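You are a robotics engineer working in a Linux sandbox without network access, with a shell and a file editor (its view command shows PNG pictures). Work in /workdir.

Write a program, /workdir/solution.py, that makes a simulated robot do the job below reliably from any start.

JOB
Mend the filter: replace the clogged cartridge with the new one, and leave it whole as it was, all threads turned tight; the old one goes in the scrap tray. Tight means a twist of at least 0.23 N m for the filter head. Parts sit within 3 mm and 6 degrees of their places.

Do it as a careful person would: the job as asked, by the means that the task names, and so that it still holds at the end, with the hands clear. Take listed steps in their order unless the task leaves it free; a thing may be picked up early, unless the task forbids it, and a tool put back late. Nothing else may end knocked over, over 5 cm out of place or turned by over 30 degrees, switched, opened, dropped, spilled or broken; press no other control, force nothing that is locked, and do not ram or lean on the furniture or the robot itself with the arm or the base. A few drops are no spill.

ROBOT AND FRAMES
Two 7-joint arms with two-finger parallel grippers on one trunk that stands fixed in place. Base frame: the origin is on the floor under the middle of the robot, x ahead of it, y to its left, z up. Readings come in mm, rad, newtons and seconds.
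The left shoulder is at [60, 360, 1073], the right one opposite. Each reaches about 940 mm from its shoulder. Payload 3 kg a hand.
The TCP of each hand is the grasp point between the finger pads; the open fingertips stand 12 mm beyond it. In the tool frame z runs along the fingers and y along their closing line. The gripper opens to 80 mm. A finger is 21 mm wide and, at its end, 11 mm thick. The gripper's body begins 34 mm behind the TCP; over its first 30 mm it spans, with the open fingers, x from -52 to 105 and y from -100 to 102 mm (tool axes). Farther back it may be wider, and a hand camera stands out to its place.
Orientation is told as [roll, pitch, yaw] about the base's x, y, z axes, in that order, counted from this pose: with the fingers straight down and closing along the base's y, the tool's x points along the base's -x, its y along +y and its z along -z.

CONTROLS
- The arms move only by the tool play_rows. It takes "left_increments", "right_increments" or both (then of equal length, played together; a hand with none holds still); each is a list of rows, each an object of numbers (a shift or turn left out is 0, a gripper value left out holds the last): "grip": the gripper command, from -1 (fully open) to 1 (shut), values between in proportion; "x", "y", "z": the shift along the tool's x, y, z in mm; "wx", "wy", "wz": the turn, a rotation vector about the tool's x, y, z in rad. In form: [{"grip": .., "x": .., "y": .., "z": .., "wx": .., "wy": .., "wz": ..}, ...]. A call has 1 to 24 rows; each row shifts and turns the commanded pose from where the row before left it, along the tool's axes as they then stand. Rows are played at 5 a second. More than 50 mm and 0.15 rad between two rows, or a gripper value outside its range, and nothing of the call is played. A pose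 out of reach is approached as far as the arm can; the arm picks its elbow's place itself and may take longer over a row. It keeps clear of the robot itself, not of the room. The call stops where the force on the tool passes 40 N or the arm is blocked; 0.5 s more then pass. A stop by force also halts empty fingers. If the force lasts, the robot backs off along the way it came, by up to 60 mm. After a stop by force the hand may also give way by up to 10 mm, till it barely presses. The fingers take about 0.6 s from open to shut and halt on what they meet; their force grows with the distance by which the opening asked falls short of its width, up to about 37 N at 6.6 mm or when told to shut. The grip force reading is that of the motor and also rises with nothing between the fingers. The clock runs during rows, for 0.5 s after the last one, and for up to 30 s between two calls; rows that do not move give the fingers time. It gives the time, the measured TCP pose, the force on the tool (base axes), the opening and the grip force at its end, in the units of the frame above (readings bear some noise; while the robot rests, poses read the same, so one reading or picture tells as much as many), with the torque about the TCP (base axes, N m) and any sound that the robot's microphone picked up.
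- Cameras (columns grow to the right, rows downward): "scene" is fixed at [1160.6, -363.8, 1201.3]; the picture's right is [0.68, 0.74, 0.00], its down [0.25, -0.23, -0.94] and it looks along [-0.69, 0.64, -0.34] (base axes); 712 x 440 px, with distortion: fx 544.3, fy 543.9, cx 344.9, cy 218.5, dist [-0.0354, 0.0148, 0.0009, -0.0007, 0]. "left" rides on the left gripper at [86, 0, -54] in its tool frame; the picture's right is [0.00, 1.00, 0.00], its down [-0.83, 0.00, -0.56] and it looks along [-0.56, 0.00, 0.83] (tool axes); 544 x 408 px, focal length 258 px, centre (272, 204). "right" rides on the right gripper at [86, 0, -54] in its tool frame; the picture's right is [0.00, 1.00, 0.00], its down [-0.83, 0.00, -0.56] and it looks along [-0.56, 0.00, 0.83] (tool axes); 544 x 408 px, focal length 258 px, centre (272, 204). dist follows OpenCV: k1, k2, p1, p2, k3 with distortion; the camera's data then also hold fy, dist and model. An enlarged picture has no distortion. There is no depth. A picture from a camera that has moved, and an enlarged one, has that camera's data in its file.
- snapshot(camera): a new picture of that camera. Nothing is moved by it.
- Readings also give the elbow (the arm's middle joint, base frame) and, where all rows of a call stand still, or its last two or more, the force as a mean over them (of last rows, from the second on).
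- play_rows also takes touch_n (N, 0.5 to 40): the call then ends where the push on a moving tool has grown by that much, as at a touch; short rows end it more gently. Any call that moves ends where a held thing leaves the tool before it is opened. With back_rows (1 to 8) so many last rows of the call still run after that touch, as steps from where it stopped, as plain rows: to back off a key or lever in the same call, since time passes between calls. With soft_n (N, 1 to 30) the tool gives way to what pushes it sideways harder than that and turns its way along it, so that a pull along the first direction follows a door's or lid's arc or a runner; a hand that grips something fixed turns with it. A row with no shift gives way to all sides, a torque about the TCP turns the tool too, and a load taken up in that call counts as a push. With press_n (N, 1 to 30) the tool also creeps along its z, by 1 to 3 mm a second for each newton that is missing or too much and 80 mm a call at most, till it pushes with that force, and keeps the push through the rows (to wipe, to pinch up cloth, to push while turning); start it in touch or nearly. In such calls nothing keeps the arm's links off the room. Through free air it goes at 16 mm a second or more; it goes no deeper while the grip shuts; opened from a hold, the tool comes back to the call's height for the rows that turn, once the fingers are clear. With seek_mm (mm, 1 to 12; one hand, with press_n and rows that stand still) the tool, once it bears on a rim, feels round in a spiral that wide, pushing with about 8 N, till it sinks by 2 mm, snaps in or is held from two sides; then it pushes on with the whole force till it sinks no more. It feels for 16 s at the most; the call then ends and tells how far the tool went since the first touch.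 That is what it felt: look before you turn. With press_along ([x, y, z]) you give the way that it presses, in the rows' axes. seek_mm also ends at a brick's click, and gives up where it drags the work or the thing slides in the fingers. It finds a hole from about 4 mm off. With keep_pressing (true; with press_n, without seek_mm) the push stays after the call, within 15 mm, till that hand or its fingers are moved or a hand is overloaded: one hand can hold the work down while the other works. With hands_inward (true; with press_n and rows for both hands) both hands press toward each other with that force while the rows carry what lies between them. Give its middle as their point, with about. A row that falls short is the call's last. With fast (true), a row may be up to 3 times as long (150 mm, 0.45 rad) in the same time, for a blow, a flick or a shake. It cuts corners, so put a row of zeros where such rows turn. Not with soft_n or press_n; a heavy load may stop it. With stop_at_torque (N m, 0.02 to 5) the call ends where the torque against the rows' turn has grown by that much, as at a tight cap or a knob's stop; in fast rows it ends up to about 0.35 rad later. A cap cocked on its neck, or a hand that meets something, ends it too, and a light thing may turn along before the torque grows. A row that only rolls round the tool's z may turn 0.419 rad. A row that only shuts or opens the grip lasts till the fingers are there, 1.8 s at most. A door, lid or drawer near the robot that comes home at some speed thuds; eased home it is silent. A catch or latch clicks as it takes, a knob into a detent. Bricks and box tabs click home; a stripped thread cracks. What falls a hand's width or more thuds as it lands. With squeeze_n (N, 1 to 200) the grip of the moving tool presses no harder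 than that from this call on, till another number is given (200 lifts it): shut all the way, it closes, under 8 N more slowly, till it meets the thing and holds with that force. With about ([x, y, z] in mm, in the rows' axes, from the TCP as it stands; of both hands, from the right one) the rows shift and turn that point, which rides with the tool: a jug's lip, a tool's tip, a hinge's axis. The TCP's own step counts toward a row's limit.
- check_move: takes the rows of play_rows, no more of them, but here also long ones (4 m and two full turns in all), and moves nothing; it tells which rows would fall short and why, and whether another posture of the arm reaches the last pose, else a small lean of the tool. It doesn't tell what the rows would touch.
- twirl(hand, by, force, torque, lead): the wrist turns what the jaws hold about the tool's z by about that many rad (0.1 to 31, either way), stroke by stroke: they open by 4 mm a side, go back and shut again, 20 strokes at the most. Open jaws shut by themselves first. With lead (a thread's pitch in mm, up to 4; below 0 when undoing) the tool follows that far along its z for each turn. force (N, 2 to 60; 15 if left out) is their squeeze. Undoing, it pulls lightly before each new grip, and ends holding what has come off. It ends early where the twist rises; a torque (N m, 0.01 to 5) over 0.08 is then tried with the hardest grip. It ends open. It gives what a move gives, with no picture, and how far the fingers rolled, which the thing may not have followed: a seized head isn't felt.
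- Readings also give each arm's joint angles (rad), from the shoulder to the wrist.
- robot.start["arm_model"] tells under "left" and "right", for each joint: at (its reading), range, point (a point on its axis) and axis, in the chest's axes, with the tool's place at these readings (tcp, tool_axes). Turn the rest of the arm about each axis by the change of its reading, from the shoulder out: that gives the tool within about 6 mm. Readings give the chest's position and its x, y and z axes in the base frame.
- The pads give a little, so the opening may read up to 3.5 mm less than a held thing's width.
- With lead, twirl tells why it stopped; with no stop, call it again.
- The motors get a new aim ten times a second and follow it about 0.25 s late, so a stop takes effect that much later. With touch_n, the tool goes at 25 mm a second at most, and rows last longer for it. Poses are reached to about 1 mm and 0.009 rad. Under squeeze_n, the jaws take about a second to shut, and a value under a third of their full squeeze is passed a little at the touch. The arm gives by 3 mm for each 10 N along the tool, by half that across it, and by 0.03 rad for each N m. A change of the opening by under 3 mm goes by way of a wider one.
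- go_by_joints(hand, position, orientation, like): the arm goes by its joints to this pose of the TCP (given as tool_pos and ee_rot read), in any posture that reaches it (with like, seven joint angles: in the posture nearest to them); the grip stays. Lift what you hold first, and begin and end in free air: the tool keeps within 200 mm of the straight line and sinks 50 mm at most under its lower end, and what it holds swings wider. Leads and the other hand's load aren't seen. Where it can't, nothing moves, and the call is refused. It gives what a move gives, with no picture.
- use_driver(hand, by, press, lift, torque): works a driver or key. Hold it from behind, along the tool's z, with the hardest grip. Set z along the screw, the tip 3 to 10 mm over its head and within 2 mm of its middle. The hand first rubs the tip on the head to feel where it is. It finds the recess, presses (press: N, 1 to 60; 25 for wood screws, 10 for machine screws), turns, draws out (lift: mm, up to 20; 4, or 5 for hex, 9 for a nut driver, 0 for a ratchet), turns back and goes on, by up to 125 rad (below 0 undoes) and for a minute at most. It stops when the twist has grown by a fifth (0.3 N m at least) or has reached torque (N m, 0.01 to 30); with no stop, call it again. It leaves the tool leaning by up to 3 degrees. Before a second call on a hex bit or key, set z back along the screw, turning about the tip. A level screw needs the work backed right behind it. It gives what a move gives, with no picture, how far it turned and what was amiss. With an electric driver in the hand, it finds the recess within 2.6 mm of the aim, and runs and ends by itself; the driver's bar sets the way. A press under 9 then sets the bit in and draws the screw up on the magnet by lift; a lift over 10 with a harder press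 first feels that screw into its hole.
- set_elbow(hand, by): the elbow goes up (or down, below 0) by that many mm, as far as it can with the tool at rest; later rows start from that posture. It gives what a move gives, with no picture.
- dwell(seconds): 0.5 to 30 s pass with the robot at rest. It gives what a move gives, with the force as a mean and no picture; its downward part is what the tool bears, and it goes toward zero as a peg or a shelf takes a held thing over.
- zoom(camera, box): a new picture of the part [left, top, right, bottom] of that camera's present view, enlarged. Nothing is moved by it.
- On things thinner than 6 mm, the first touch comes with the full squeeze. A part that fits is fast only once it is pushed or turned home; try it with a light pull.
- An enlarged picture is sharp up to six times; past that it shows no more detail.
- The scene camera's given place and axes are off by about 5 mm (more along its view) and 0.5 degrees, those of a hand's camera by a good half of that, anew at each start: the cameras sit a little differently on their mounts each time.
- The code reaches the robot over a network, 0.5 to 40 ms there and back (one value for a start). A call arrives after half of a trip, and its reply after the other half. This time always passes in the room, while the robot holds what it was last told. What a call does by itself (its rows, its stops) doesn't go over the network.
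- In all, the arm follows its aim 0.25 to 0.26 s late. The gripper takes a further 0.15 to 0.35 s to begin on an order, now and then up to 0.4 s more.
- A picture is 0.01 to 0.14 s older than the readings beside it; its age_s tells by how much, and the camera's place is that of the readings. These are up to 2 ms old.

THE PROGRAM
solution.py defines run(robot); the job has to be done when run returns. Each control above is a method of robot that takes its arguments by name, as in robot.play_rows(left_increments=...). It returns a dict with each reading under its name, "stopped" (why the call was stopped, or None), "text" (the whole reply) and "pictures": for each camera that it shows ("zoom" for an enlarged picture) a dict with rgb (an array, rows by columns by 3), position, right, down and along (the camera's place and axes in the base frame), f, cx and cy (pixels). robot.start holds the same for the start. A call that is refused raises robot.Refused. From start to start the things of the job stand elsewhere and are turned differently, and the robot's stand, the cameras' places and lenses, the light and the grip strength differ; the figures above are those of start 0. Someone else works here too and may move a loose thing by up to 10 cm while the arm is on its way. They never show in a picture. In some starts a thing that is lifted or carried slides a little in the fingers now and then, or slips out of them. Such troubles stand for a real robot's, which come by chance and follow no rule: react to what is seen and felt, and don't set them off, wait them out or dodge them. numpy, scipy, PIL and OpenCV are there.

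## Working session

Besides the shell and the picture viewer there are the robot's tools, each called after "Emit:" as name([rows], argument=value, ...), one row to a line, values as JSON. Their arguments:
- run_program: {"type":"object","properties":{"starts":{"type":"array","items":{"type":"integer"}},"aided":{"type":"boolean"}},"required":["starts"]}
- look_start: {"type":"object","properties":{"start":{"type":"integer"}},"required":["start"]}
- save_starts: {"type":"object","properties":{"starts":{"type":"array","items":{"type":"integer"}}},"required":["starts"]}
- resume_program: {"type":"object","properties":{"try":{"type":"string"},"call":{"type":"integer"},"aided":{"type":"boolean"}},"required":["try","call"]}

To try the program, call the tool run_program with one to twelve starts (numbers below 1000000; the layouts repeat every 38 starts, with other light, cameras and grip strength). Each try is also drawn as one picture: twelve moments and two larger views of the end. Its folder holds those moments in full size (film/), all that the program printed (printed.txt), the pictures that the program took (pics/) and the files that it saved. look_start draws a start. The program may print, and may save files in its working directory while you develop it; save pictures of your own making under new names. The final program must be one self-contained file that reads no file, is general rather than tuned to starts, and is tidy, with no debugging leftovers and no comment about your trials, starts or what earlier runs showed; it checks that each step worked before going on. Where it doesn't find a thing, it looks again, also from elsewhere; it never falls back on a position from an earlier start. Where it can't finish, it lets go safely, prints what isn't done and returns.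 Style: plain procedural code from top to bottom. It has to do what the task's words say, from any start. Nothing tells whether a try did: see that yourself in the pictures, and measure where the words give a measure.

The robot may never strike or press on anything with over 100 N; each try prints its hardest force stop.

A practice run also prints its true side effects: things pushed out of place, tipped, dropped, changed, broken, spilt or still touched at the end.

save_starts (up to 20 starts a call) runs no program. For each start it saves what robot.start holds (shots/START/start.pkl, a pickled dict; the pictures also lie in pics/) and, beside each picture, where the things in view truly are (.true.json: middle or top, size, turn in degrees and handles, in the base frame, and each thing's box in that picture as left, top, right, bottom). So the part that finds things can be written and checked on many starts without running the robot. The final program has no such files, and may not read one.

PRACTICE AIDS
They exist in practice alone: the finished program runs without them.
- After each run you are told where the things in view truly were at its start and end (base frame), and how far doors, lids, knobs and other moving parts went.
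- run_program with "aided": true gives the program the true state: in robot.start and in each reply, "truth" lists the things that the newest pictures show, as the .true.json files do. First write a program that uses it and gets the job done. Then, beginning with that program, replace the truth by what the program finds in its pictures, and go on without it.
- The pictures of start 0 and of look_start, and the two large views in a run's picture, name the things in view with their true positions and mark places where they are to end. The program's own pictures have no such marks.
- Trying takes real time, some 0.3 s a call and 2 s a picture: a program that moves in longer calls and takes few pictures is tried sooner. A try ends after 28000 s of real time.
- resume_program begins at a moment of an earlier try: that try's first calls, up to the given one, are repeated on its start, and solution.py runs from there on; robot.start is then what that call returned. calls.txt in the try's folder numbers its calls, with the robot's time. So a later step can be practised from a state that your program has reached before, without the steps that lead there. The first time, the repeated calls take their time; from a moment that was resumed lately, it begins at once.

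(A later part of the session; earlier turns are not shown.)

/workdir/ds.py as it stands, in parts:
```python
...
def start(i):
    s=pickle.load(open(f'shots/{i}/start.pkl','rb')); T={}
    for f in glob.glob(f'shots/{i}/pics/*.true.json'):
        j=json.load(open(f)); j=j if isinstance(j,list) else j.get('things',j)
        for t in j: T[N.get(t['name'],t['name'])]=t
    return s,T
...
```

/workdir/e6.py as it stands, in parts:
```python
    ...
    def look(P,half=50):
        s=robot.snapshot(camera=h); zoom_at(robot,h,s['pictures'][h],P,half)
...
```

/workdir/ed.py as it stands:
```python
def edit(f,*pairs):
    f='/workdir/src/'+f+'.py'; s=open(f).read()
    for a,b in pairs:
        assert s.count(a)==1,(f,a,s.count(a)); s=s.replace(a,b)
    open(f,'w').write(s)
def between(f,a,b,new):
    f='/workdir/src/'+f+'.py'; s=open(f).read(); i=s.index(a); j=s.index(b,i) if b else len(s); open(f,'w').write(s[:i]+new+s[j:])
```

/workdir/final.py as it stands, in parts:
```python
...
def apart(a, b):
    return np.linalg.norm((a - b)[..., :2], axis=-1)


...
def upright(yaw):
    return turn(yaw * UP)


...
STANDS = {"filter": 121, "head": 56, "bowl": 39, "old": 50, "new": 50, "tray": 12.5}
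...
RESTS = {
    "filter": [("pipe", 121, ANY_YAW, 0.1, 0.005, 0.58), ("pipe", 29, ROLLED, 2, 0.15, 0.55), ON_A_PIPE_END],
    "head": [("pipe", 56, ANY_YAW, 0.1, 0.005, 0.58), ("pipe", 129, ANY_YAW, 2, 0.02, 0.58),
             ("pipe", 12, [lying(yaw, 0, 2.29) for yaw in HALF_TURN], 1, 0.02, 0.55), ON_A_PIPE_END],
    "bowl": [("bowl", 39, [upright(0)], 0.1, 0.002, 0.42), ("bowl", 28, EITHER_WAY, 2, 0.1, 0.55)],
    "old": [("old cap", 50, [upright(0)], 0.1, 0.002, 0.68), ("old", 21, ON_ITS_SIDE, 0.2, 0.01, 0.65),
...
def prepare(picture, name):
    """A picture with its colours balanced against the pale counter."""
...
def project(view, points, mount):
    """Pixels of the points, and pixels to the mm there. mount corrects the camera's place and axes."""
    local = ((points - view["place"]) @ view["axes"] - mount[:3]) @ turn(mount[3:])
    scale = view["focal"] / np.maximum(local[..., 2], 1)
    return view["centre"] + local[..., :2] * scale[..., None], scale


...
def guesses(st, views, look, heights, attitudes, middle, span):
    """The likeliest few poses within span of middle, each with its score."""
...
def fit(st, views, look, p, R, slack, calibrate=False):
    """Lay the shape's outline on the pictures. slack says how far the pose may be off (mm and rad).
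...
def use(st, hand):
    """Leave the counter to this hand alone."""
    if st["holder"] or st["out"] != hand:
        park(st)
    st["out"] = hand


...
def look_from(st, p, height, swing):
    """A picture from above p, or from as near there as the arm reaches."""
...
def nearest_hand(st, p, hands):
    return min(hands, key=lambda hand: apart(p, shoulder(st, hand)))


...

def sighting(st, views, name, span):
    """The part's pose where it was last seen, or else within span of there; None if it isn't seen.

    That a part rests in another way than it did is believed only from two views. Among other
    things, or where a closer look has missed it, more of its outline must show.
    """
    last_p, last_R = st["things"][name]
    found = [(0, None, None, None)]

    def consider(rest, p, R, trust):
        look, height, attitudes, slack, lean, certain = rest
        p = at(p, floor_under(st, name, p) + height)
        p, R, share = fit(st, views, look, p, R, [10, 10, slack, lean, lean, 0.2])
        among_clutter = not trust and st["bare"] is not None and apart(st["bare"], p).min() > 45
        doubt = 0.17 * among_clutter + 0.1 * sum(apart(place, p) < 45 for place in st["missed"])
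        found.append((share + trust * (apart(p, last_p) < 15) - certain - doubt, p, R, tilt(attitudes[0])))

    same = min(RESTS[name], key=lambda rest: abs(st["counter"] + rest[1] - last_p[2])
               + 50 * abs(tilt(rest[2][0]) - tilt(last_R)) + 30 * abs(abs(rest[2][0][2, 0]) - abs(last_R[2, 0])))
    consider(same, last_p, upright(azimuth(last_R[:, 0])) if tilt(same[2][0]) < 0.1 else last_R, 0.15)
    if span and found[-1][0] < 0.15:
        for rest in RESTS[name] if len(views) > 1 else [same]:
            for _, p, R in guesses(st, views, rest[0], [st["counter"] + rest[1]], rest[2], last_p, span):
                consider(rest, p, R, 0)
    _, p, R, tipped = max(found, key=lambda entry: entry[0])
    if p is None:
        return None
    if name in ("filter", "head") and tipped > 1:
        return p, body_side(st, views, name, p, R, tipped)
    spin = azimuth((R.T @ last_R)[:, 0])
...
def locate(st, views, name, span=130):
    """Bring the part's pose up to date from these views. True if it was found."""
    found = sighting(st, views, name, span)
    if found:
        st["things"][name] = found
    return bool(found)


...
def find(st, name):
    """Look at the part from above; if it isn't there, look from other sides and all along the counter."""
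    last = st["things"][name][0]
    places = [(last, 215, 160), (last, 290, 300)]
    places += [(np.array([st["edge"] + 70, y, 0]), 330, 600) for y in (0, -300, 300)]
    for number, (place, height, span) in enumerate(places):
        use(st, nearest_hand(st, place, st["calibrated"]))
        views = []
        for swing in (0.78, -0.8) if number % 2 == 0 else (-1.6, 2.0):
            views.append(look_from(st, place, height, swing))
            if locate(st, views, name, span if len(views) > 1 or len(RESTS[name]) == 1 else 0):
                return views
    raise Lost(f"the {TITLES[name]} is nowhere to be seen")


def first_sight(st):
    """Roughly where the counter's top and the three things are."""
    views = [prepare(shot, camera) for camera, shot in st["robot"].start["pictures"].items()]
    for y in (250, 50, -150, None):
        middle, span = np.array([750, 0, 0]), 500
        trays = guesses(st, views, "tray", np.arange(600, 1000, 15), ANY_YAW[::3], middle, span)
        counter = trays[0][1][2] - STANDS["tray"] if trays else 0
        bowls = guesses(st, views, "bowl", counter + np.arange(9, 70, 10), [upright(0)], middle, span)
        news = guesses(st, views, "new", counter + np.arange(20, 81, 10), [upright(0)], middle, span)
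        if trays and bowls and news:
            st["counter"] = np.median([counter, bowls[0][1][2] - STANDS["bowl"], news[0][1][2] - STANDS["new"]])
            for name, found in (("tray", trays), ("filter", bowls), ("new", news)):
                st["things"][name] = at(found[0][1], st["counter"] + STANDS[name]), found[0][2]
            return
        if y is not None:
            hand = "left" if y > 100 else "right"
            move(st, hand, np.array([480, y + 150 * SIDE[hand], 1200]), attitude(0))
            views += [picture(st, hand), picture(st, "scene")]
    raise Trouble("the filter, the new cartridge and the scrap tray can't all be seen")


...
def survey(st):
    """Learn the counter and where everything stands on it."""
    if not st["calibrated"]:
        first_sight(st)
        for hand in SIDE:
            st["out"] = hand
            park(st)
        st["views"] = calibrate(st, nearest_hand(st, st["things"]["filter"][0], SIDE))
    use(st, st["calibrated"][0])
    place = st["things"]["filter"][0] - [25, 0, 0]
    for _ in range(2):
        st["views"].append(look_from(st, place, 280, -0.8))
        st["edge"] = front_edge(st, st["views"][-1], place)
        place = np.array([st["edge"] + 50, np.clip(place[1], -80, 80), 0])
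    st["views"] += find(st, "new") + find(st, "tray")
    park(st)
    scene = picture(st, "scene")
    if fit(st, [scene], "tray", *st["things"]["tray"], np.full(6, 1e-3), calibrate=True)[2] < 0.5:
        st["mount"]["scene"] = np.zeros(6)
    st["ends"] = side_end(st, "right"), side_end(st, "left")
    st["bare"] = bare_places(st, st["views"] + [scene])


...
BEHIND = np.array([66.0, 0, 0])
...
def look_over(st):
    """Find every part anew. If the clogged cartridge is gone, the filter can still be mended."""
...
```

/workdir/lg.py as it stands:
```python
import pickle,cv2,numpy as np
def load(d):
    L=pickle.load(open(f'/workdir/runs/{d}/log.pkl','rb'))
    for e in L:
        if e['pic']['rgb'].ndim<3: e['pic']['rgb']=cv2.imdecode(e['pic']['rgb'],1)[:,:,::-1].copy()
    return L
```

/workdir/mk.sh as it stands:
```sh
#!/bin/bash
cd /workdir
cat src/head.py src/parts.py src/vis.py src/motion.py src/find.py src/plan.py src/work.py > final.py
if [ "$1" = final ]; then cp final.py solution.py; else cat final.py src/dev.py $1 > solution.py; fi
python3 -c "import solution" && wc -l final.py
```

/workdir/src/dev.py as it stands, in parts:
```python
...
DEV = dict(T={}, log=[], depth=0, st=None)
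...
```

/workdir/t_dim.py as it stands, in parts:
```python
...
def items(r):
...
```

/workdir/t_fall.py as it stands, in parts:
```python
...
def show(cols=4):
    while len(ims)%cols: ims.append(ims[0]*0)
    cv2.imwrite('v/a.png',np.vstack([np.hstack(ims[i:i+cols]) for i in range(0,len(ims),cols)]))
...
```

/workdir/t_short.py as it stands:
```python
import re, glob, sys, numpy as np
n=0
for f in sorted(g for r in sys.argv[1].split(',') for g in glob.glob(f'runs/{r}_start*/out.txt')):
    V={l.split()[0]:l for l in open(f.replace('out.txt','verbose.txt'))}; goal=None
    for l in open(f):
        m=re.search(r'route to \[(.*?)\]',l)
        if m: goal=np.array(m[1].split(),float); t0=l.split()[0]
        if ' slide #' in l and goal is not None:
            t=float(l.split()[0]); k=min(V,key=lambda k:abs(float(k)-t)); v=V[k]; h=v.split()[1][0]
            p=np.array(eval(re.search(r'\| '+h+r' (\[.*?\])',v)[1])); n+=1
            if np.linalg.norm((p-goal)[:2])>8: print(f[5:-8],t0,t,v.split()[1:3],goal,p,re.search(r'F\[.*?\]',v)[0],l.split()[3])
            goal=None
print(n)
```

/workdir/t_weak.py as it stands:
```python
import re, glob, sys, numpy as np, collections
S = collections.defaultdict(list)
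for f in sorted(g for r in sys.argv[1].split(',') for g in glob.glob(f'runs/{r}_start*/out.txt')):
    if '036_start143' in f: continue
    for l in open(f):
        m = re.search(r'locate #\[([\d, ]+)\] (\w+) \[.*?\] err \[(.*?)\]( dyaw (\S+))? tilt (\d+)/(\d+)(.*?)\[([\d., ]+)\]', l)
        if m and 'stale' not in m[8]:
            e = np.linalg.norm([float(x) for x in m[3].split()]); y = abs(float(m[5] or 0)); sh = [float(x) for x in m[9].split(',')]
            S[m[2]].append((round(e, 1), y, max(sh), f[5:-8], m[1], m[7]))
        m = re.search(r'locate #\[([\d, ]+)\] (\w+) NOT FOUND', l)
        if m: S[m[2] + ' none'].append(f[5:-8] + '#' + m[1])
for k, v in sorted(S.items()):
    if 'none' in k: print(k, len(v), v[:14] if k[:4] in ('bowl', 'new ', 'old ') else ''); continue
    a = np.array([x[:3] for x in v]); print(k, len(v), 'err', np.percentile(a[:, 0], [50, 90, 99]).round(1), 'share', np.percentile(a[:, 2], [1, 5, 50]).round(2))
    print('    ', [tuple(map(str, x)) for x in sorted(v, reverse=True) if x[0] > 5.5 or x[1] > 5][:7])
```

```bash
cd /workdir && python3 t_short.py 042,043; python3 t_weak.py 042 | tail -20; python3 t_weak.py 043 | tail -20; grep -h "NOTICED\|SOUND" runs/04[23]*/out.txt | cut -c1-200
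```

```text
153
bowl 41 err [1.3 2.2 4. ] share [0.32 0.36 0.48]
     []
filter 98 err [0.9 1.4 1.9] share [0.67 0.73 0.82]
     []
head 70 err [0.9 1.7 2.2] share [0.65 0.71 0.83]
     []
head none 3 
new 42 err [0.9 1.3 1.5] share [0.97 0.98 1.  ]
     []
old 41 err [0.9 1.5 1.8] share [0.87 0.93 1.  ]
     []
tray 41 err [2.6 3.3 3.8] share [0.56 0.59 0.88]
     []
bowl 39 err [1.5 2.6 3.4] share [0.38 0.41 0.51]
     []
filter 92 err [0.9 1.4 1.8] share [0.63 0.7  0.84]
     []
filter none 1 
head 66 err [1.1 1.8 7.9] share [0.7  0.78 0.87]
     [('8.2', '0.0', '0.8', '043_start198', '42', '9'), ('7.8', '0.2', '0.81', '043_start198', '43', '9')]
head none 1 
new 41 err [1.  1.4 3.1] share [0.91 0.96 1.  ]
     []
new none 9 ['043_start191#5', '043_start191#5, 6', '043_start191#7', '043_start191#7, 8', '043_start191#9', '043_start191#9, 10', '043_start191#11', '043_start191#11, 12', '043_start191#13']
old 41 err [0.9 1.3 1.9] share [0.96 0.98 1.  ]
     []
tray 41 err [2.1 3.1 3.4] share [0.57 0.59 0.93]
     []
```

```bash
cd /workdir && head -24 runs/043_start191/out.txt | cut -c1-330; echo; sed -n '/shift head on_the_bowl/,$p' runs/043_start198/out.txt | cut -c1-200 | head -40; cat t_show.py
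```

```text
   0.0  survey 
   0.0   first_sight counter 782.5 tray [ 783.3 -116.7  795. ] err [ 1.3 -6.7  3. ] dyaw -21.0 tilt 0/0 <<<< | filter [766.1  91.4 903.5] err [-2.9  0.4  2.5] dyaw 71.0 tilt 0/0 | new [926.3 449.6 832.5] err [ 68.3 421.6   2.5] tilt 0/0 <<<< [3s]
  38.7   calibrate left counter 779.8 mount [ 2.2 -0.3 -5.4] [ 0.  0. -0.] [769.   92.1 900.8] err [ 0.   1.1 -0.2] dyaw -0.5 tilt 0/0 [0.81, 0.81] [4s]
  42.2   front_edge 583.0013642449917 
  43.9   front_edge 584.0013642449917 
  48.1   locate #[5] new NOT FOUND [0.32] 
  51.6   locate #[5, 6] new NOT FOUND [0.15, 0.25, 0.26, 0.36, 0.21, 0.2, 0.39, 0.38, 0.37, 0.38, 0.14, 0.38, 0.24, 0.13] 
  55.2   locate #[7] new NOT FOUND [0.19] 
  62.0   locate #[7, 8] new NOT FOUND [0.19, 0.24, 0.0, 0.18, 0.35, 0.18, 0.21, 0.26, 0.33, 0.26, 0.4, 0.39, 0.09, 0.39, 0.11, 0.18] 
  67.6   locate #[9] new NOT FOUND [0.0] 
  71.1   locate #[9, 10] new NOT FOUND [0.0, 0.5, 0.05, 0.28, 0.29, 0.27, 0.24, 0.3, 0.23, 0.27, 0.28, 0.28, 0.24, 0.26, 0.24] 
  76.1   locate #[11] new NOT FOUND [0.0] 
  82.9   locate #[11, 12] new NOT FOUND [0.0, 0.47, 0.07, 0.03, 0.05, 0.21, 0.05, 0.15, 0.25, 0.24, 0.08, 0.15, 0.25, 0.19, 0.22, 0.09] [3s]
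  89.5   locate #[13] new NOT FOUND [0.0] 
  93.0   locate #[13, 14] new [858.1  27.3 829.8] err [ 0.1 -0.7 -0.2] tilt 0/0 [0.0, 0.88, 0.29, 0.08, 0.2, 0.17, 0.28, 0.28, 0.25, 0.19, 0.2, 0.25, 0.22, 0.29, 0.12, 0.21] [3s]
  98.6   locate #[15] tray [ 780.7 -108.3  792.3] err [-1.3  1.7  0.3] dyaw 0.3 tilt 0/0 [0.99] 
 102.5  survey bare 3243 ends (np.float64(-400.2934570643478), np.float64(638.1358793712212)) scene [-0.3 -0.4 -7.1] 
 102.5  shift filter at_the_edge
 108.1   locate #[17] filter [769.3  92.2 900.8] err [ 0.2  1.2 -0.2] dyaw 0.5 tilt 0/0 [0.82] 
 117.4   seize filter l [769.2  92.1 903.5] yaw -1.23 lean 0.00 w 24.1 dz 0.4 
 117.4   route to [631.   39.9 903.1] n 12 z [16, 16, 16, 16] 
 121.8   slide #20 filter [630.1  39.8 917.1] err [-0.9  0.8  0.1] dyaw 0.3 tilt 0/0 True True [-0.5  0.2 -0.2] [-0.4  0.1  0.1] 
 126.3   release l [631.4  39.2 903.5] yaw -1.23 lean 0.01 w 24.1 ['filter [631.4  39.2 901.2]']
 130.7   locate #[21] filter [631.7  38.3 900.8] err [-0.3  1.3 -0.2] dyaw 0.4 tilt 0/0 [0.82] 

 403.1  shift head on_the_bowl
 413.1   locate #[38] head [683.5 146.8 835.7] err [ 0.5 -0.2 -0.3] dyaw -0.1 tilt 0/0 [0.89] 
 425.5   seize head l [683.7 147.7 838.2] yaw -2.94 lean 0.01 w 23.8 dz 0.2 
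 425.5   route to [582.2 152.3 911. ] n 28 z [-55, -55, -55, -55, -55, -55, -55, 19, 46, 46] 
 436.8   slide #41 head [582.3 152.1 952.4] err [0.  2.3 0.4] dyaw -1.1 tilt 1/7 True True [-0.6 -0.9  2.6] [-0.2  0.6  0.7] SLID
 436.8   locate #[41] bowl [582.3 151.6 818.7] err [ 0.3 -0.4 -0.3] tilt 0/0 [0.52] 
 448.3   release l [581.9 155.6 926.5] yaw 0.11 lean 0.02 w 24.1 ['head [583.1 154.9 921.6]']
 452.5   locate #[42] head [587.4 154.4 912.4] err [ 4.9  3.5 -5.6] dyaw -0.0 tilt 1/9 <<<< [0.8] 
 452.5  clamp head
 467.9   locate #[43] head [585.8 155.3 912.4] err [ 3.3  4.3 -5.6] dyaw -0.2 tilt 1/9 <<<< [0.81] 
 481.6   locate #[45] head [583.2 156.3 906.8] err [-0.1  0.3 -2.2] dyaw -0.1 tilt 1/0 [0.81] 
 492.1  clamp l [582.9 155.8 823.9] yaw -0.01 lean 1.43 w 55.4 elbows 364 
 492.1  tighten_thread turned -5.0 z 908.6
 509.7   seek r [580.6 150.8 911.1] yaw 0.05 lean 0.02 w 24.0 turned -5.8
 527.4   STOP stopped in row 21 (right hand): the torque grew by the amount asked; the commanded pose is now the measured one
 527.4   twist -1.60 True T -0.04 turned -89.7 z 908.1 
 532.7   nip_up False T 0.02 turned -95.2 
 661.1   STOP stopped in row 17 (right hand): the torque grew by the amount asked; the commanded pose is now the measured one
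 661.1   twist -1.54 True T -0.18 turned 11.5 z 901.2 
 673.0   nip_up True T 0.44 turned -0.3 
 673.0  tighten_thread True elbows 340 torque 0.44 z 901.1 turned -0.3 
 673.0  release r [582.9 156.7 903.4] yaw 0.15 lean 0.00 w 24.2 ['head [582.1 156.6 901.1]']
 683.3  shift filter back_home
 696.2   locate #[46] filter [584.4 156.4 900.7] err [ 1.4 -0.6 -0.3] dyaw -0.2 tilt 0/0 [0.8] 
 706.9   seize filter l [584.8 156.6 903.7] yaw 0.15 lean 0.00 w 24.0 dz 0.7 
 706.9   route to [609.8 207.7 903. ] n 7 z [17, 17, 17] 
 710.1   slide #49 filter [609.8 207.9 916.3] err [0.7 0.  0.3] dyaw -0.9 tilt 0/0 True True [-0.  -0.6  0. ] [ 0.1 -0.2 -0. ] 
 714.6   release l [609.9 208.3 903.6] yaw 0.96 lean 0.00 w 24.0 ['filter [609.7 207.9 901.3]']
 718.8   locate #[50] filter [610.6 207.4 900.7] err [ 1.5  0.4 -0.3] dyaw -0.2 tilt 0/0 [0.86] 
 718.8  look_over 
 724.7   locate #[51] tray [658.4 -65.9 792.2] err [-1.6 -0.9  0.2] dyaw -0.2 tilt 0/0 [0.93] 
 726.1   locate #[52] old [658.8 -64.5 833.7] err [-0.2 -0.5 -0.3] tilt 0/0 [0.99] 
 731.9   locate #[53] filter [610.8 206.7 900.7] err [ 1.8 -0.3 -0.3] dyaw 0.6 tilt 0/0 [0.72] 
 734.7  END cpu 48 pics 54 bowl [609.0, 207.0, 819.0] y-126.0 t0 | new [608.0, 208.0, 835.0] y126.0 t0 | head [609.0, 207.0, 879.0] y-125.0 t0 | tray [660.0, -65.0, 792.0] y0.0 t0 | old [659.0, -64.0,
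import sys, numpy as np, cv2
from PIL import Image
import lg, final as F
L=lg.load(sys.argv[1]); look=sys.argv[2]; rows=[]
for n in map(int,sys.argv[3:]):
    e=L[n]; v=F.prepare(e['pic'],e['camera']); m=F.colour_mask(v,look)
    rows.append(np.vstack([e['pic']['rgb'],np.repeat((m*255).astype(np.uint8)[...,None],3,2)]))
Image.fromarray(np.hstack(rows)).save('v/a.png')
```

```bash
cd /workdir && python3 t_show.py 043_start191 "new cap" 5 6 7 8
```

```text
(no output)
```

View /workdir/v/a.png

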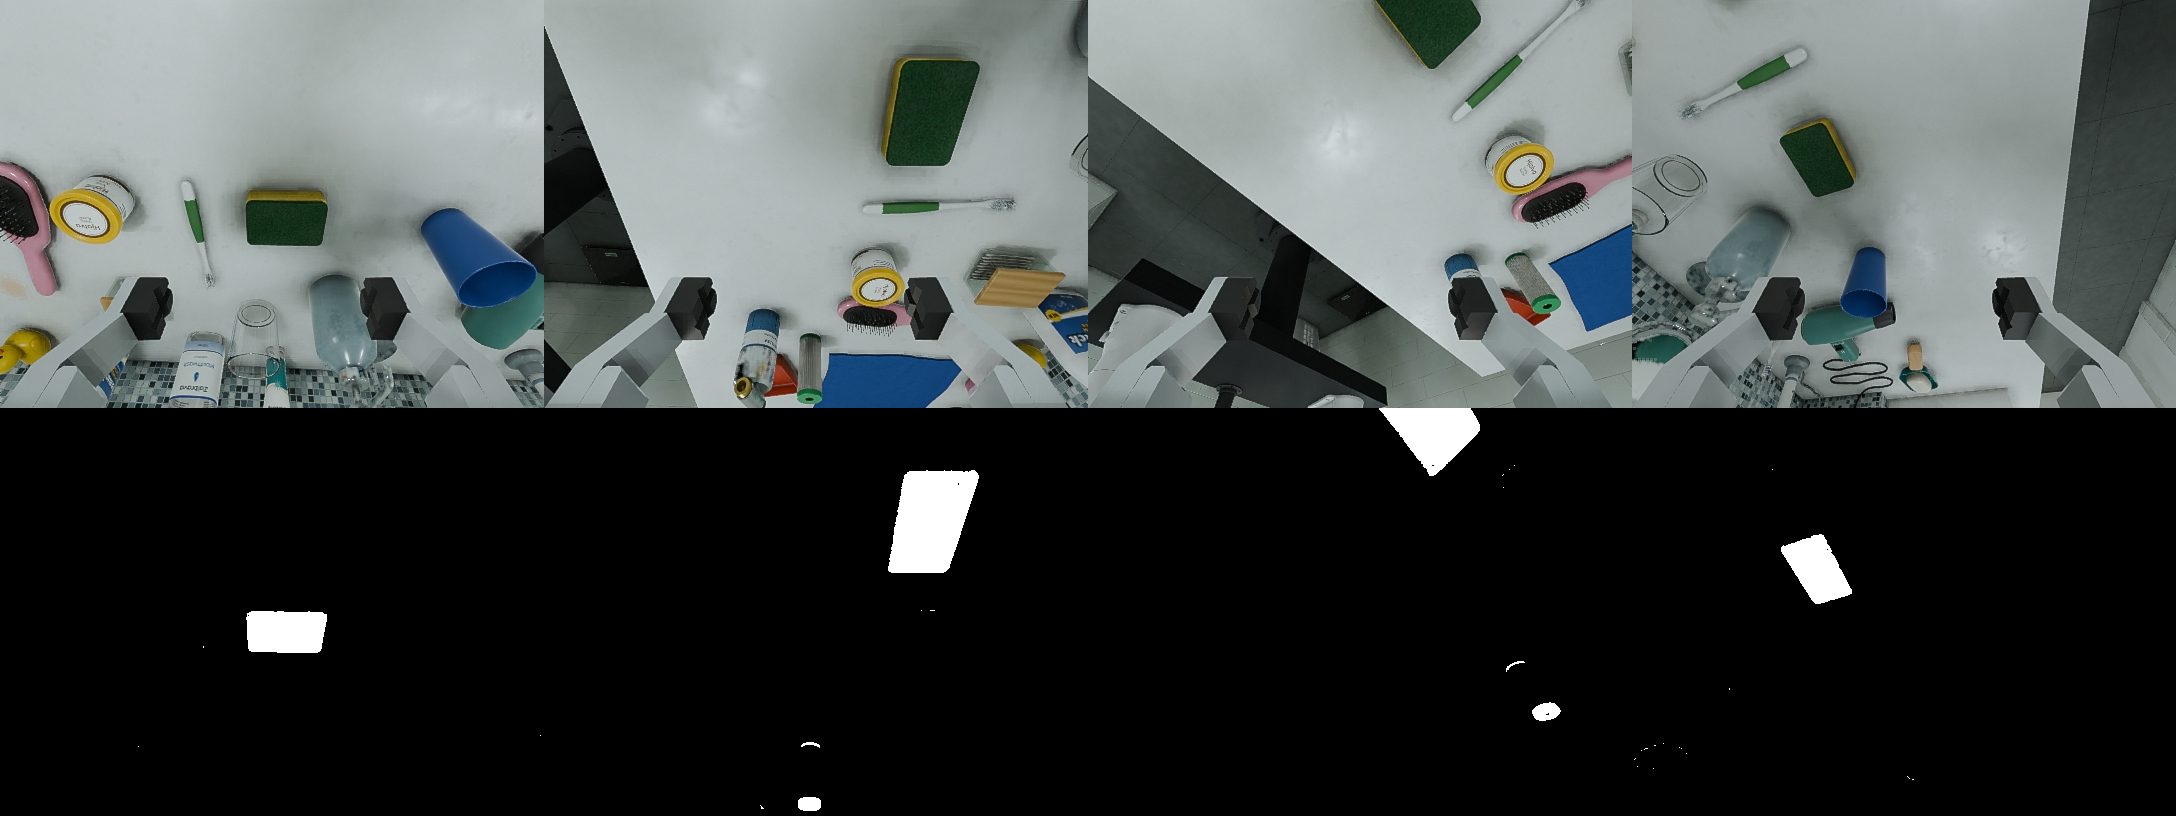

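View /workdir/runs/043_start191/film.png

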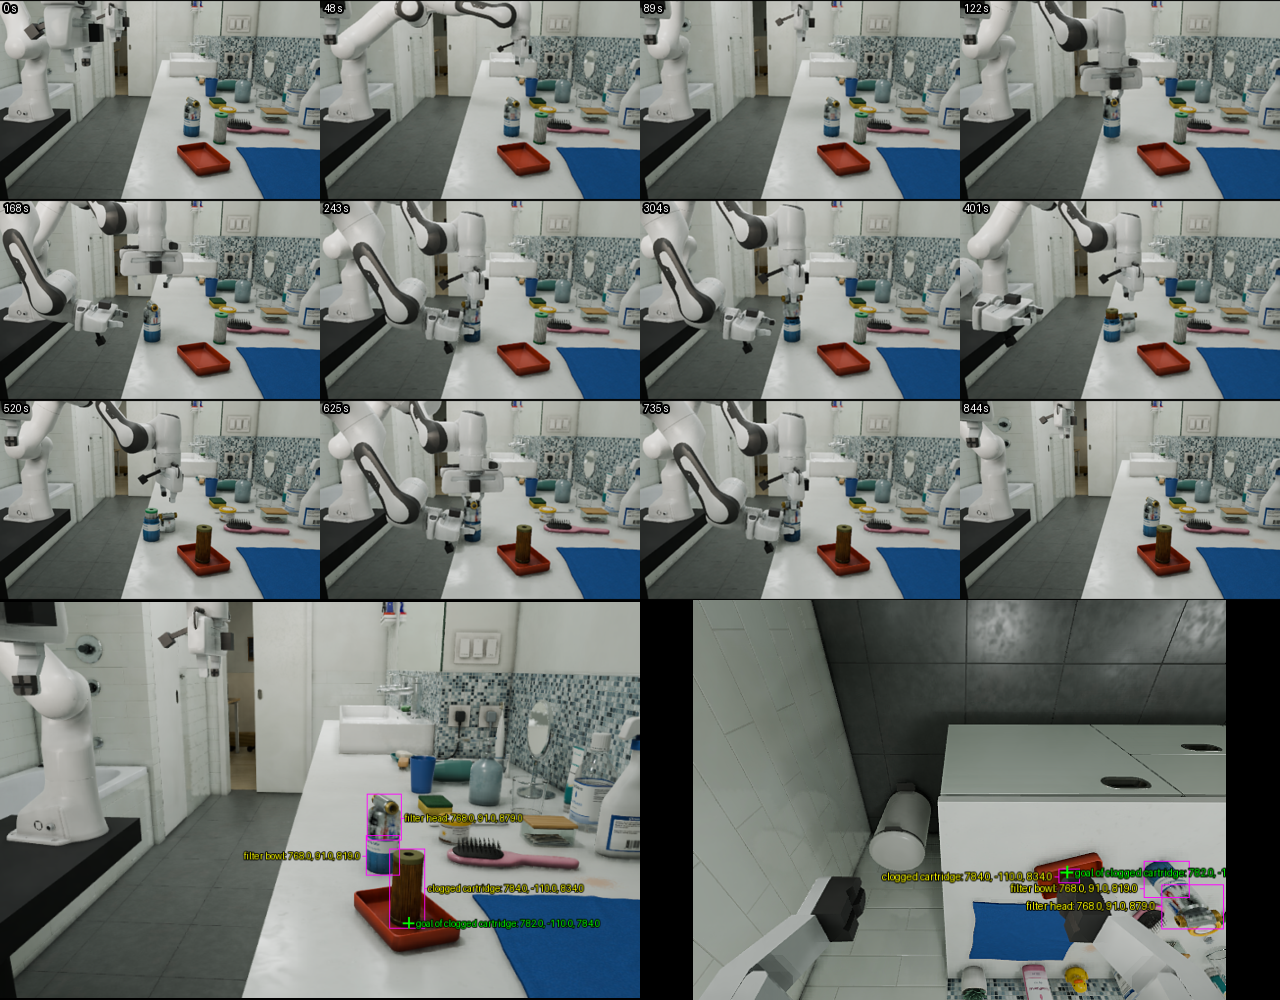

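```bash
cd /workdir && python3 t_show.py 043_start191 "new cap" 9 10 11 12 && cat > x.py <<'E'
import lg, final as F, numpy as np
np.set_printoptions(precision=2,suppress=True)
L=lg.load('043_start191')
def V(n): return F.prepare(L[n]['pic'],L[n]['camera'])
for ns in ([0,1,2],[0,1,2,3,4],[5,6],[7,8],[9,10],[11,12],[13,14]):
    e=L[max(ns[-1],5)]; st=dict(things=dict(e['things']),mount=e['mount'],counter=e['counter'],edge=e['edge'],bare=None,missed=[])
    vs=[V(n) for n in ns]
    print(ns,[(round(s,2),p[:2].round()) for s,p,R in F.guesses(st,vs,'new cap',[st['counter']+50],[F.upright(0)],st['things']['new'][0],600)])
    for n,v in zip(ns,vs):
        print('    ',n,F.fit(st,[v],'new cap',np.array([858,28,830.]),F.upright(0),[10,10,.1,.002,.002,.2])[2].round(2),F.project(v,np.array([858,28,880.]),st['mount']['left']))
E
python3 x.py
```

```text
[0, 1, 2] [(np.float64(2.78), array([854.,  26.])), (np.float64(0.93), array([870., 346.])), (np.float64(0.21), array([806.,  90.]))]
     0 1.0 (array([109.13, 183.82]), np.float64(1.4155391521417435))
     1 0.99 (array([329.47, 278.09]), np.float64(1.0948388337198305))
     2 0.51 (array([379.48,   9.47]), np.float64(2.0474463108624046))
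[0, 1, 2, 3, 4] [(np.float64(4.6), array([854.,  26.])), (np.float64(0.93), array([870., 346.])), (np.float64(0.39), array([806.,  82.]))]
     0 1.0 (array([109.13, 183.82]), np.float64(1.4155391521417435))
     1 0.99 (array([329.47, 278.09]), np.float64(1.0948388337198305))
     2 0.51 (array([379.48,   9.47]), np.float64(2.0474463108624046))
     3 1.0 (array([400.38, 158.84]), np.float64(1.0044447097231801))
     4 0.59 (array([535.83,  80.82]), np.float64(1.186636082844588))
[5, 6] [(np.float64(1.45), array([886., 474.])), (np.float64(0.89), array([854.,  34.])), (np.float64(0.34), array([846., 202.]))]
     5 0.0 (array([-296.07,  155.73]), np.float64(1.363982157442361))
     6 1.0 (array([265.6 , 397.53]), np.float64(0.6060019934742813))
[7, 8] [(np.float64(1.51), array([910., 466.])), (np.float64(0.94), array([862.,  26.])), (np.float64(0.4), array([886., 410.]))]
     7 1.0 (array([458.85, 305.33]), np.float64(0.6217228298349011))
     8 0.0 (array([ -728.89, -2338.39]), np.float64(6.595061159742587))
[9, 10] [(np.float64(0.95), array([854.,  34.])), (np.float64(0.2), array([782.,  34.]))]
     9 1.0 (array([356.47, 233.26]), np.float64(0.6796540274399119))
     10 0.0 (array([464.18, -33.35]), np.float64(1.2089471716433629))
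[11, 12] [(np.float64(0.96), array([862.,  34.])), (np.float64(0.34), array([838., 394.])), (np.float64(0.24), array([758., -30.]))]
     11 0.0 (array([-210.39, -455.94]), np.float64(2.020379903538382))
     12 0.97 (array([315.3 , 312.28]), np.float64(0.5206097016174102))
[13, 14] [(np.float64(1.81), array([854.,  34.])), (np.float64(0.91), array([862., 426.])), (np.float64(0.28), array([806., 114.]))]
     13 1.0 (array([115.13, 267.29]), np.float64(0.6147508800631141))
     14 0.78 (array([408.47, 275.12]), np.float64(0.6006082227844025))
```

View /workdir/v/a.png

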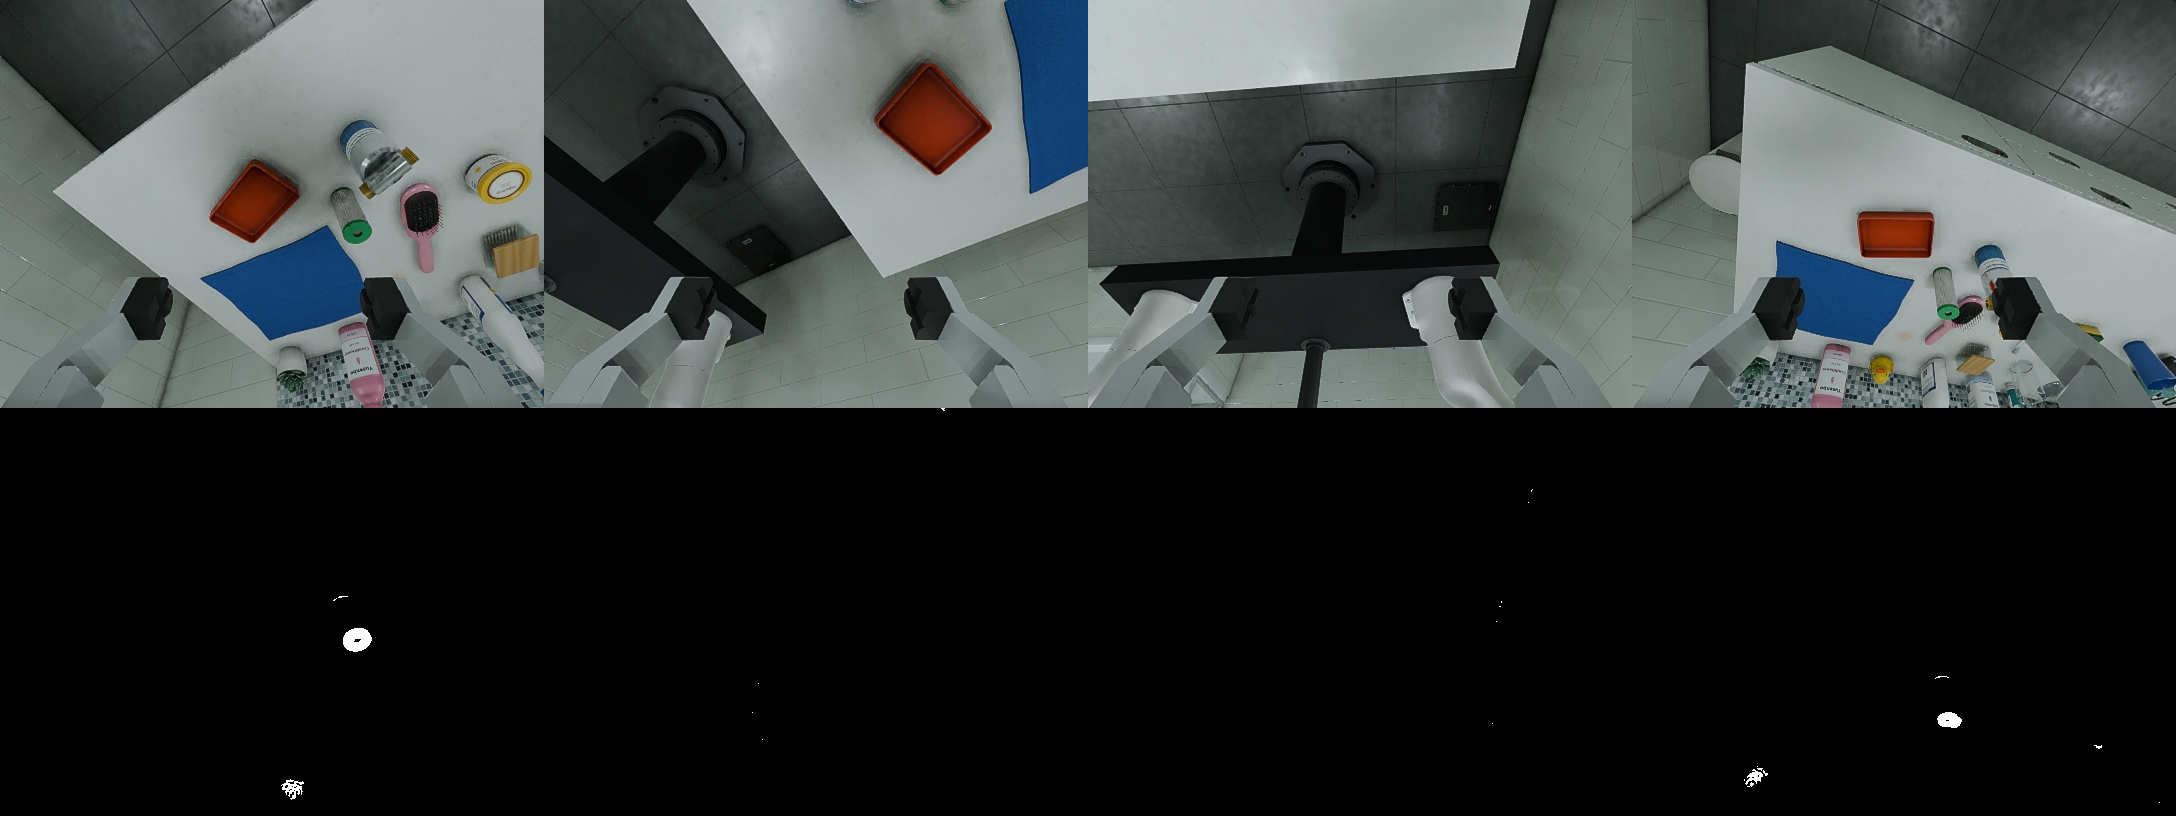

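```bash
cd /workdir && cp -r src src_bak6 && python3 - <<'E'
from ed import *
edit('find',
('''def sighting(st, views, name, span):
    """The part's pose where it was last seen, or else within span of there; None if it isn't seen.

    That a part rests in another way than it did is believed only from two views. Among other
    things, or where a closer look has missed it, more of its outline must show.
    """''',
'''def sighting(st, views, name, span, as_a_hint=False):
    """The part's pose where it was last seen, or else within span of there; None if it isn't seen.

    That a part rests in another way than it did is believed only from two views, or as a hint.
    Among other things, or where a closer look has missed it, more of its outline must show.
    """'''),
('for rest in RESTS[name] if len(views) > 1 else [same]:','for rest in RESTS[name] if len(views) > 1 or as_a_hint else [same]:'),
('''    """Look at the part from above; if it isn't there, look from other sides and all along the counter."""
    last = st["things"][name][0]
    places = [(last, 215, 160), (last, 290, 300)]
    places += [(np.array([st["edge"] + 70, y, 0]), 330, 600) for y in (0, -300, 300)]
    for number, (place, height, span) in enumerate(places):
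        use(st, nearest_hand(st, place, st["calibrated"]))
        views = []
        for swing in (0.78, -0.8) if number % 2 == 0 else (-1.6, 2.0):
            views.append(look_from(st, place, height, swing))
            if locate(st, views, name, span if len(views) > 1 or len(RESTS[name]) == 1 else 0):
                return views
    raise Lost''',
'''    """Look at the part from above; if it isn't there, look from other sides and all along the counter.

    What looks like it in only one view gets a closer look. The hand stays off the back of the counter.
    """
    last, ahead, aside = st["things"][name][0], (0.78, -0.8), (-1.6, 2.0)
    places = [(last, 215, 160, ahead), (last, 290, 300, aside)]
    places += [(np.array([st["edge"] + 70, y, 0]), 330, 600, ahead) for y in (0, -300, 300)]
    hints = []
    while places:
        place, height, span, swings = places.pop(0)
        place = np.array([min(place[0], st["edge"] + 260), place[1], 0])
        use(st, nearest_hand(st, place, st["calibrated"]))
        views = []
        for swing in swings:
            views.append(look_from(st, place, height, swing))
            if locate(st, views, name, span if len(views) > 1 or len(RESTS[name]) == 1 else 0):
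                return views
        for view in views:
            hint = sighting(st, [view], name, 600, as_a_hint=True)
            if hint and len(hints) < 5 and all(apart(hint[0], other) > 50 for other in hints):
                hints.append(hint[0])
                places.insert(0, (hint[0], 260, 600, ahead))
    raise Lost'''))
E
./mk.sh; ls runs/043_start191/pics | head -8; cat runs/043_start191/pics/000_left.json | head -c 600; grep -l "NOT FOUND" runs/0[34]*/out.txt | wc -l
```

```text
1499 final.py
000_left.json
000_left.png
000_right.json
000_right.png
000_scene.json
000_scene.png
005_left.json
005_left.png
{"position": [386.9, 256.8, 1165.2], "right": [-0.0007, 1.0, 0.001], "down": [0.8271, -0.0001, 0.5621], "along": [0.5621, 0.0012, -0.8271], "f": 257.8, "cx": 272.0, "cy": 204.0, "age_s": 0.036}55
```

```bash
cd /workdir && python3 - <<'E'
from ed import *
edit('find',
('''    last, ahead, aside = st["things"][name][0], (0.78, -0.8), (-1.6, 2.0)
    places = [(last, 215, 160, ahead), (last, 290, 300, aside)]
    places += [(np.array([st["edge"] + 70, y, 0]), 330, 600, ahead) for y in (0, -300, 300)]
''','''    last = st["things"][name][0]
    places = [(last, 215, 160, (0.78, -0.8)), (last, 290, 300, (-1.6, 2.0))]
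    places += [((st["edge"] + 70, y), 330, 600, (0.4, 2.1)) for y in (0, -300, 300)]
'''),
('(hint[0], 260, 600, ahead)','(hint[0], 260, 600, (0.78, -0.8))'))
E
./mk.sh; nproc; cat > t_guess.py <<'E'
import glob,json,lg,final as F,numpy as np,sys
from PIL import Image
from multiprocessing import Pool
def job(d):
    try: L=lg.load(d)
    except Exception: return None
    k=next((i for i,e in enumerate(L) if 'find' in e['caller']),None)
    if k is None: return None
    T={t['name']:t for e in L[:k+1] for t in e['truth'] or []}
    if 'new cartridge' not in T: return None
    e=L[k]; st=dict(things=dict(e['things']),mount=e['mount'],counter=e['counter'],edge=e['edge'],bare=None,missed=[])
    vs=[F.prepare(x['pic'],x['camera']) for x in L[:k]]
    ss=[F.prepare(dict(json.load(open(f'runs/{d}/pics/000_{c}.json')),rgb=np.array(Image.open(f'runs/{d}/pics/000_{c}.png').convert('RGB'))),c) for c in ('scene','left','right')]
    c=np.array(T['new cartridge']['centre']); out=[d,int(F.apart(c,e['things']['new'][0]))]
    for look in ('new','new cap'):
      for views in (vs,vs+ss):
        g=F.guesses(st,views,look,[st['counter']+50],[F.upright(0)],st['things']['filter'][0],500)
        good=max([s for s,p,R in g if F.apart(p,c)<30],default=0); bad=max([s for s,p,R in g if F.apart(p,c)>=30],default=0)
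        out.append((round(float(good),2),round(float(bad),2)))
    return out
ds=[d[5:] for d in sorted(glob.glob('runs/0[34]*_start*')) if int(d[5:8])>=30]
with Pool(4) as P: R=[r for r in P.map(job,ds) if r]
print(len(R)); print('first wrong',[r[:2] for r in R if r[1]>30])
for j in range(2,6):
    print(j,[(r[0],r[j]) for r in sorted(R,key=lambda r:r[j][0]/(r[j][1]+.01))[:6]])
E
time python3 t_guess.py
```

```text
1499 final.py
2
146
first wrong [['030_start39', 428], ['031_start60', 371], ['043_start191', 427]]
2 [('030_start42', (0.79, 0.47)), ('031_start51', (1.91, 0.92)), ('031_start53', (1.98, 0.95)), ('042_start184', (1.66, 0.75)), ('032_start74', (1.09, 0.48)), ('043_start194', (1.05, 0.46))]
3 [('032_start74', (2.13, 0.91)), ('031_start60', (2.76, 1.14)), ('043_start194', (1.77, 0.66)), ('034_start114', (3.41, 1.22)), ('031_start61', (2.86, 1.01)), ('030_start42', (1.59, 0.55))]
4 [('034_start118', (1.03, 0.92)), ('030_start42', (0.82, 0.62)), ('043_start194', (0.85, 0.61)), ('040_start165', (2.45, 1.68)), ('031_start51', (2.76, 1.89)), ('032_start74', (1.25, 0.78))]
5 [('043_start194', (2.17, 1.3)), ('030_start42', (2.24, 1.1)), ('031_start51', (4.3, 1.89)), ('041_start172', (3.27, 1.25)), ('034_start118', (2.67, 0.99)), ('031_start58', (3.3, 1.18))]
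real	2m16.858s
user	4m7.757s
sys	0m12.283s
```

```bash
cd /workdir && python3 - <<'E'
from ed import *
edit('find',
('''def first_sight(st):
    """Roughly where the counter's top and the three things are."""
    views = [prepare(shot, camera) for camera, shot in st["robot"].start["pictures"].items()]
''','''def start_views(st):
    return [prepare(shot, camera) for camera, shot in st["robot"].start["pictures"].items()]


def first_sight(st):
    """Roughly where the counter's top and the three things are."""
    views = start_views(st)
'''),
('''    st["views"] += find(st, "new") + find(st, "tray")
''','''    # Other things are green too, so all views so far have a say in where the new cartridge is looked for.
    views = start_views(st) + st["views"]
    for _, p, R in guesses(st, views, "new", [st["counter"] + STANDS["new"]], [upright(0)], place + 2 * BEHIND, 500)[:1]:
        st["things"]["new"] = p, R
    st["views"] += find(st, "new") + find(st, "tray")
'''))
edit('find',('''    for _, p, R in guesses(st, views, "new", [st["counter"] + STANDS["new"]], [upright(0)], place + 2 * BEHIND, 500)[:1]:
        st["things"]["new"] = p, R
''','''    found = guesses(st, views, "new", [st["counter"] + STANDS["new"]], [upright(0)], st["things"]["filter"][0], 500)
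    if found:
        st["things"]["new"] = found[0][1:]
'''))
E
cat > x_mislead.py <<'E'

# test only: start the search from a wrong place, to exercise the hints
_find = find
def find(st, name):
    if st['bare'] is None and name == 'new' or st['bare'] is not None and not DEV.get('done', {}).get(name):
        if st['bare'] is not None: DEV.setdefault('done', {})[name] = 1
        p, R = st['things'][name]
        st['things'][name] = np.array([st['edge'] + 280, 470 if p[1] < 150 else -230, p[2]]), R
    return _find(st, name)
def advance(st):
    look_over(st); return False
E
./mk.sh x_mislead.py; awk 'length>120' final.py
```

```text
1508 final.py
```

Emit:
run_program(starts=[191,60,194,168], aided=true)

```text
start 191: the program ran to its end; ended at 238 s after 74 calls; force stops 0; side effects: none; picture: runs/044_start191/film.png
truly, at the start (base frame, mm): filter bowl middle [769.0, 91.0, 819.0], turned -71.0 degrees; new cartridge middle [858.0, 28.0, 830.0], turned -85.0 degrees; filter head middle [769.0, 91.0, 879.0], turned -71.0 degrees; tray top [782.0, -110.0, 784.0], turned 111.0 degrees; scrap tray middle [782.0, -110.0, 792.0], turned 111.0 degrees
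truly, at the end (base frame, mm): filter bowl middle [769.0, 91.0, 819.0], turned -71.0 degrees; new cartridge middle [858.0, 28.0, 830.0], turned -85.0 degrees; filter head middle [769.0, 91.0, 879.0], turned -71.0 degrees; tray top [782.0, -110.0, 784.0], turned 111.0 degrees
truly, parts that move: right upper drawer slides from 0 (shut) to 410 (open) mm: 0 at the start, 0 to 0 on the way, 0 at the end
Not done: the cartridge is not replaced

start 60: the program ran to its end; ended at 205 s after 65 calls; force stops 0; side effects: none; picture: runs/044_start60/film.png
truly, at the start (base frame, mm): filter bowl middle [712.0, 133.0, 819.0], turned -91.0 degrees; new cartridge middle [886.0, 141.0, 830.0], turned -40.0 degrees; filter head middle [712.0, 133.0, 879.0], turned -91.0 degrees; tray top [807.0, -61.0, 784.0], turned -95.0 degrees; scrap tray middle [807.0, -61.0, 792.0], turned -95.0 degrees
truly, at the end (base frame, mm): filter bowl middle [712.0, 133.0, 819.0], turned -91.0 degrees; new cartridge middle [886.0, 141.0, 830.0], turned -40.0 degrees; filter head middle [712.0, 133.0, 879.0], turned -91.0 degrees; tray top [807.0, -61.0, 784.0], turned -95.0 degrees
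truly, parts that move: right upper drawer slides from 0 (shut) to 410 (open) mm: 0 at the start, 0 to 0 on the way, 0 at the end
Not done: the cartridge is not replaced

start 194: the program ran to its end; ended at 380 s after 126 calls; force stops 1, the hardest at 46 N; side effects: none; picture: runs/044_start194/film.png
truly, at the start (base frame, mm): filter bowl middle [726.0, 118.0, 819.0], turned -128.0 degrees; new cartridge middle [577.0, 282.0, 830.0], turned -142.0 degrees; filter head middle [726.0, 118.0, 879.0], turned -128.0 degrees; tray top [554.0, 86.0, 784.0], turned 108.0 degrees; scrap tray middle [554.0, 86.0, 792.0], turned 108.0 degrees; face cloth middle [951.0, -19.0, 783.0]
truly, at the end (base frame, mm): filter bowl middle [726.0, 118.0, 819.0], turned -128.0 degrees; new cartridge middle [577.0, 282.0, 830.0], turned -142.0 degrees; filter head middle [726.0, 118.0, 879.0], turned -128.0 degrees; tray top [554.0, 86.0, 784.0], turned 108.0 degrees
truly, parts that move: right upper drawer slides from 0 (shut) to 410 (open) mm: 0 at the start, 0 to 0 on the way, 0 at the end
Trouble: stopped in row 3 (right hand): the force on the tool passed its limit at 46 N (the readings are from after the stop) (hand on the other arm); the commanded pose is now the measured one
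Not done: the cartridge is not replaced

start 168: the program ran to its end; ended at 250 s after 80 calls; force stops 0; side effects: none; picture: runs/044_start168/film.png
truly, at the start (base frame, mm): filter bowl middle [641.0, 243.0, 819.0], turned -57.0 degrees; new cartridge middle [728.0, 307.0, 830.0], turned 141.0 degrees; filter head middle [641.0, 243.0, 879.0], turned -57.0 degrees; tray top [722.0, 105.0, 784.0], turned -101.0 degrees; scrap tray middle [722.0, 105.0, 792.0], turned -101.0 degrees
truly, at the end (base frame, mm): filter bowl middle [641.0, 243.0, 819.0], turned -57.0 degrees; new cartridge middle [728.0, 307.0, 830.0], turned 141.0 degrees; filter head middle [641.0, 243.0, 879.0], turned -57.0 degrees; tray top [722.0, 105.0, 784.0], turned -101.0 degrees
truly, parts that move: right upper drawer slides from 0 (shut) to 410 (open) mm: 0 at the start, 0 to 0 on the way, 0 at the end
Not done: the cartridge is not replaced
```

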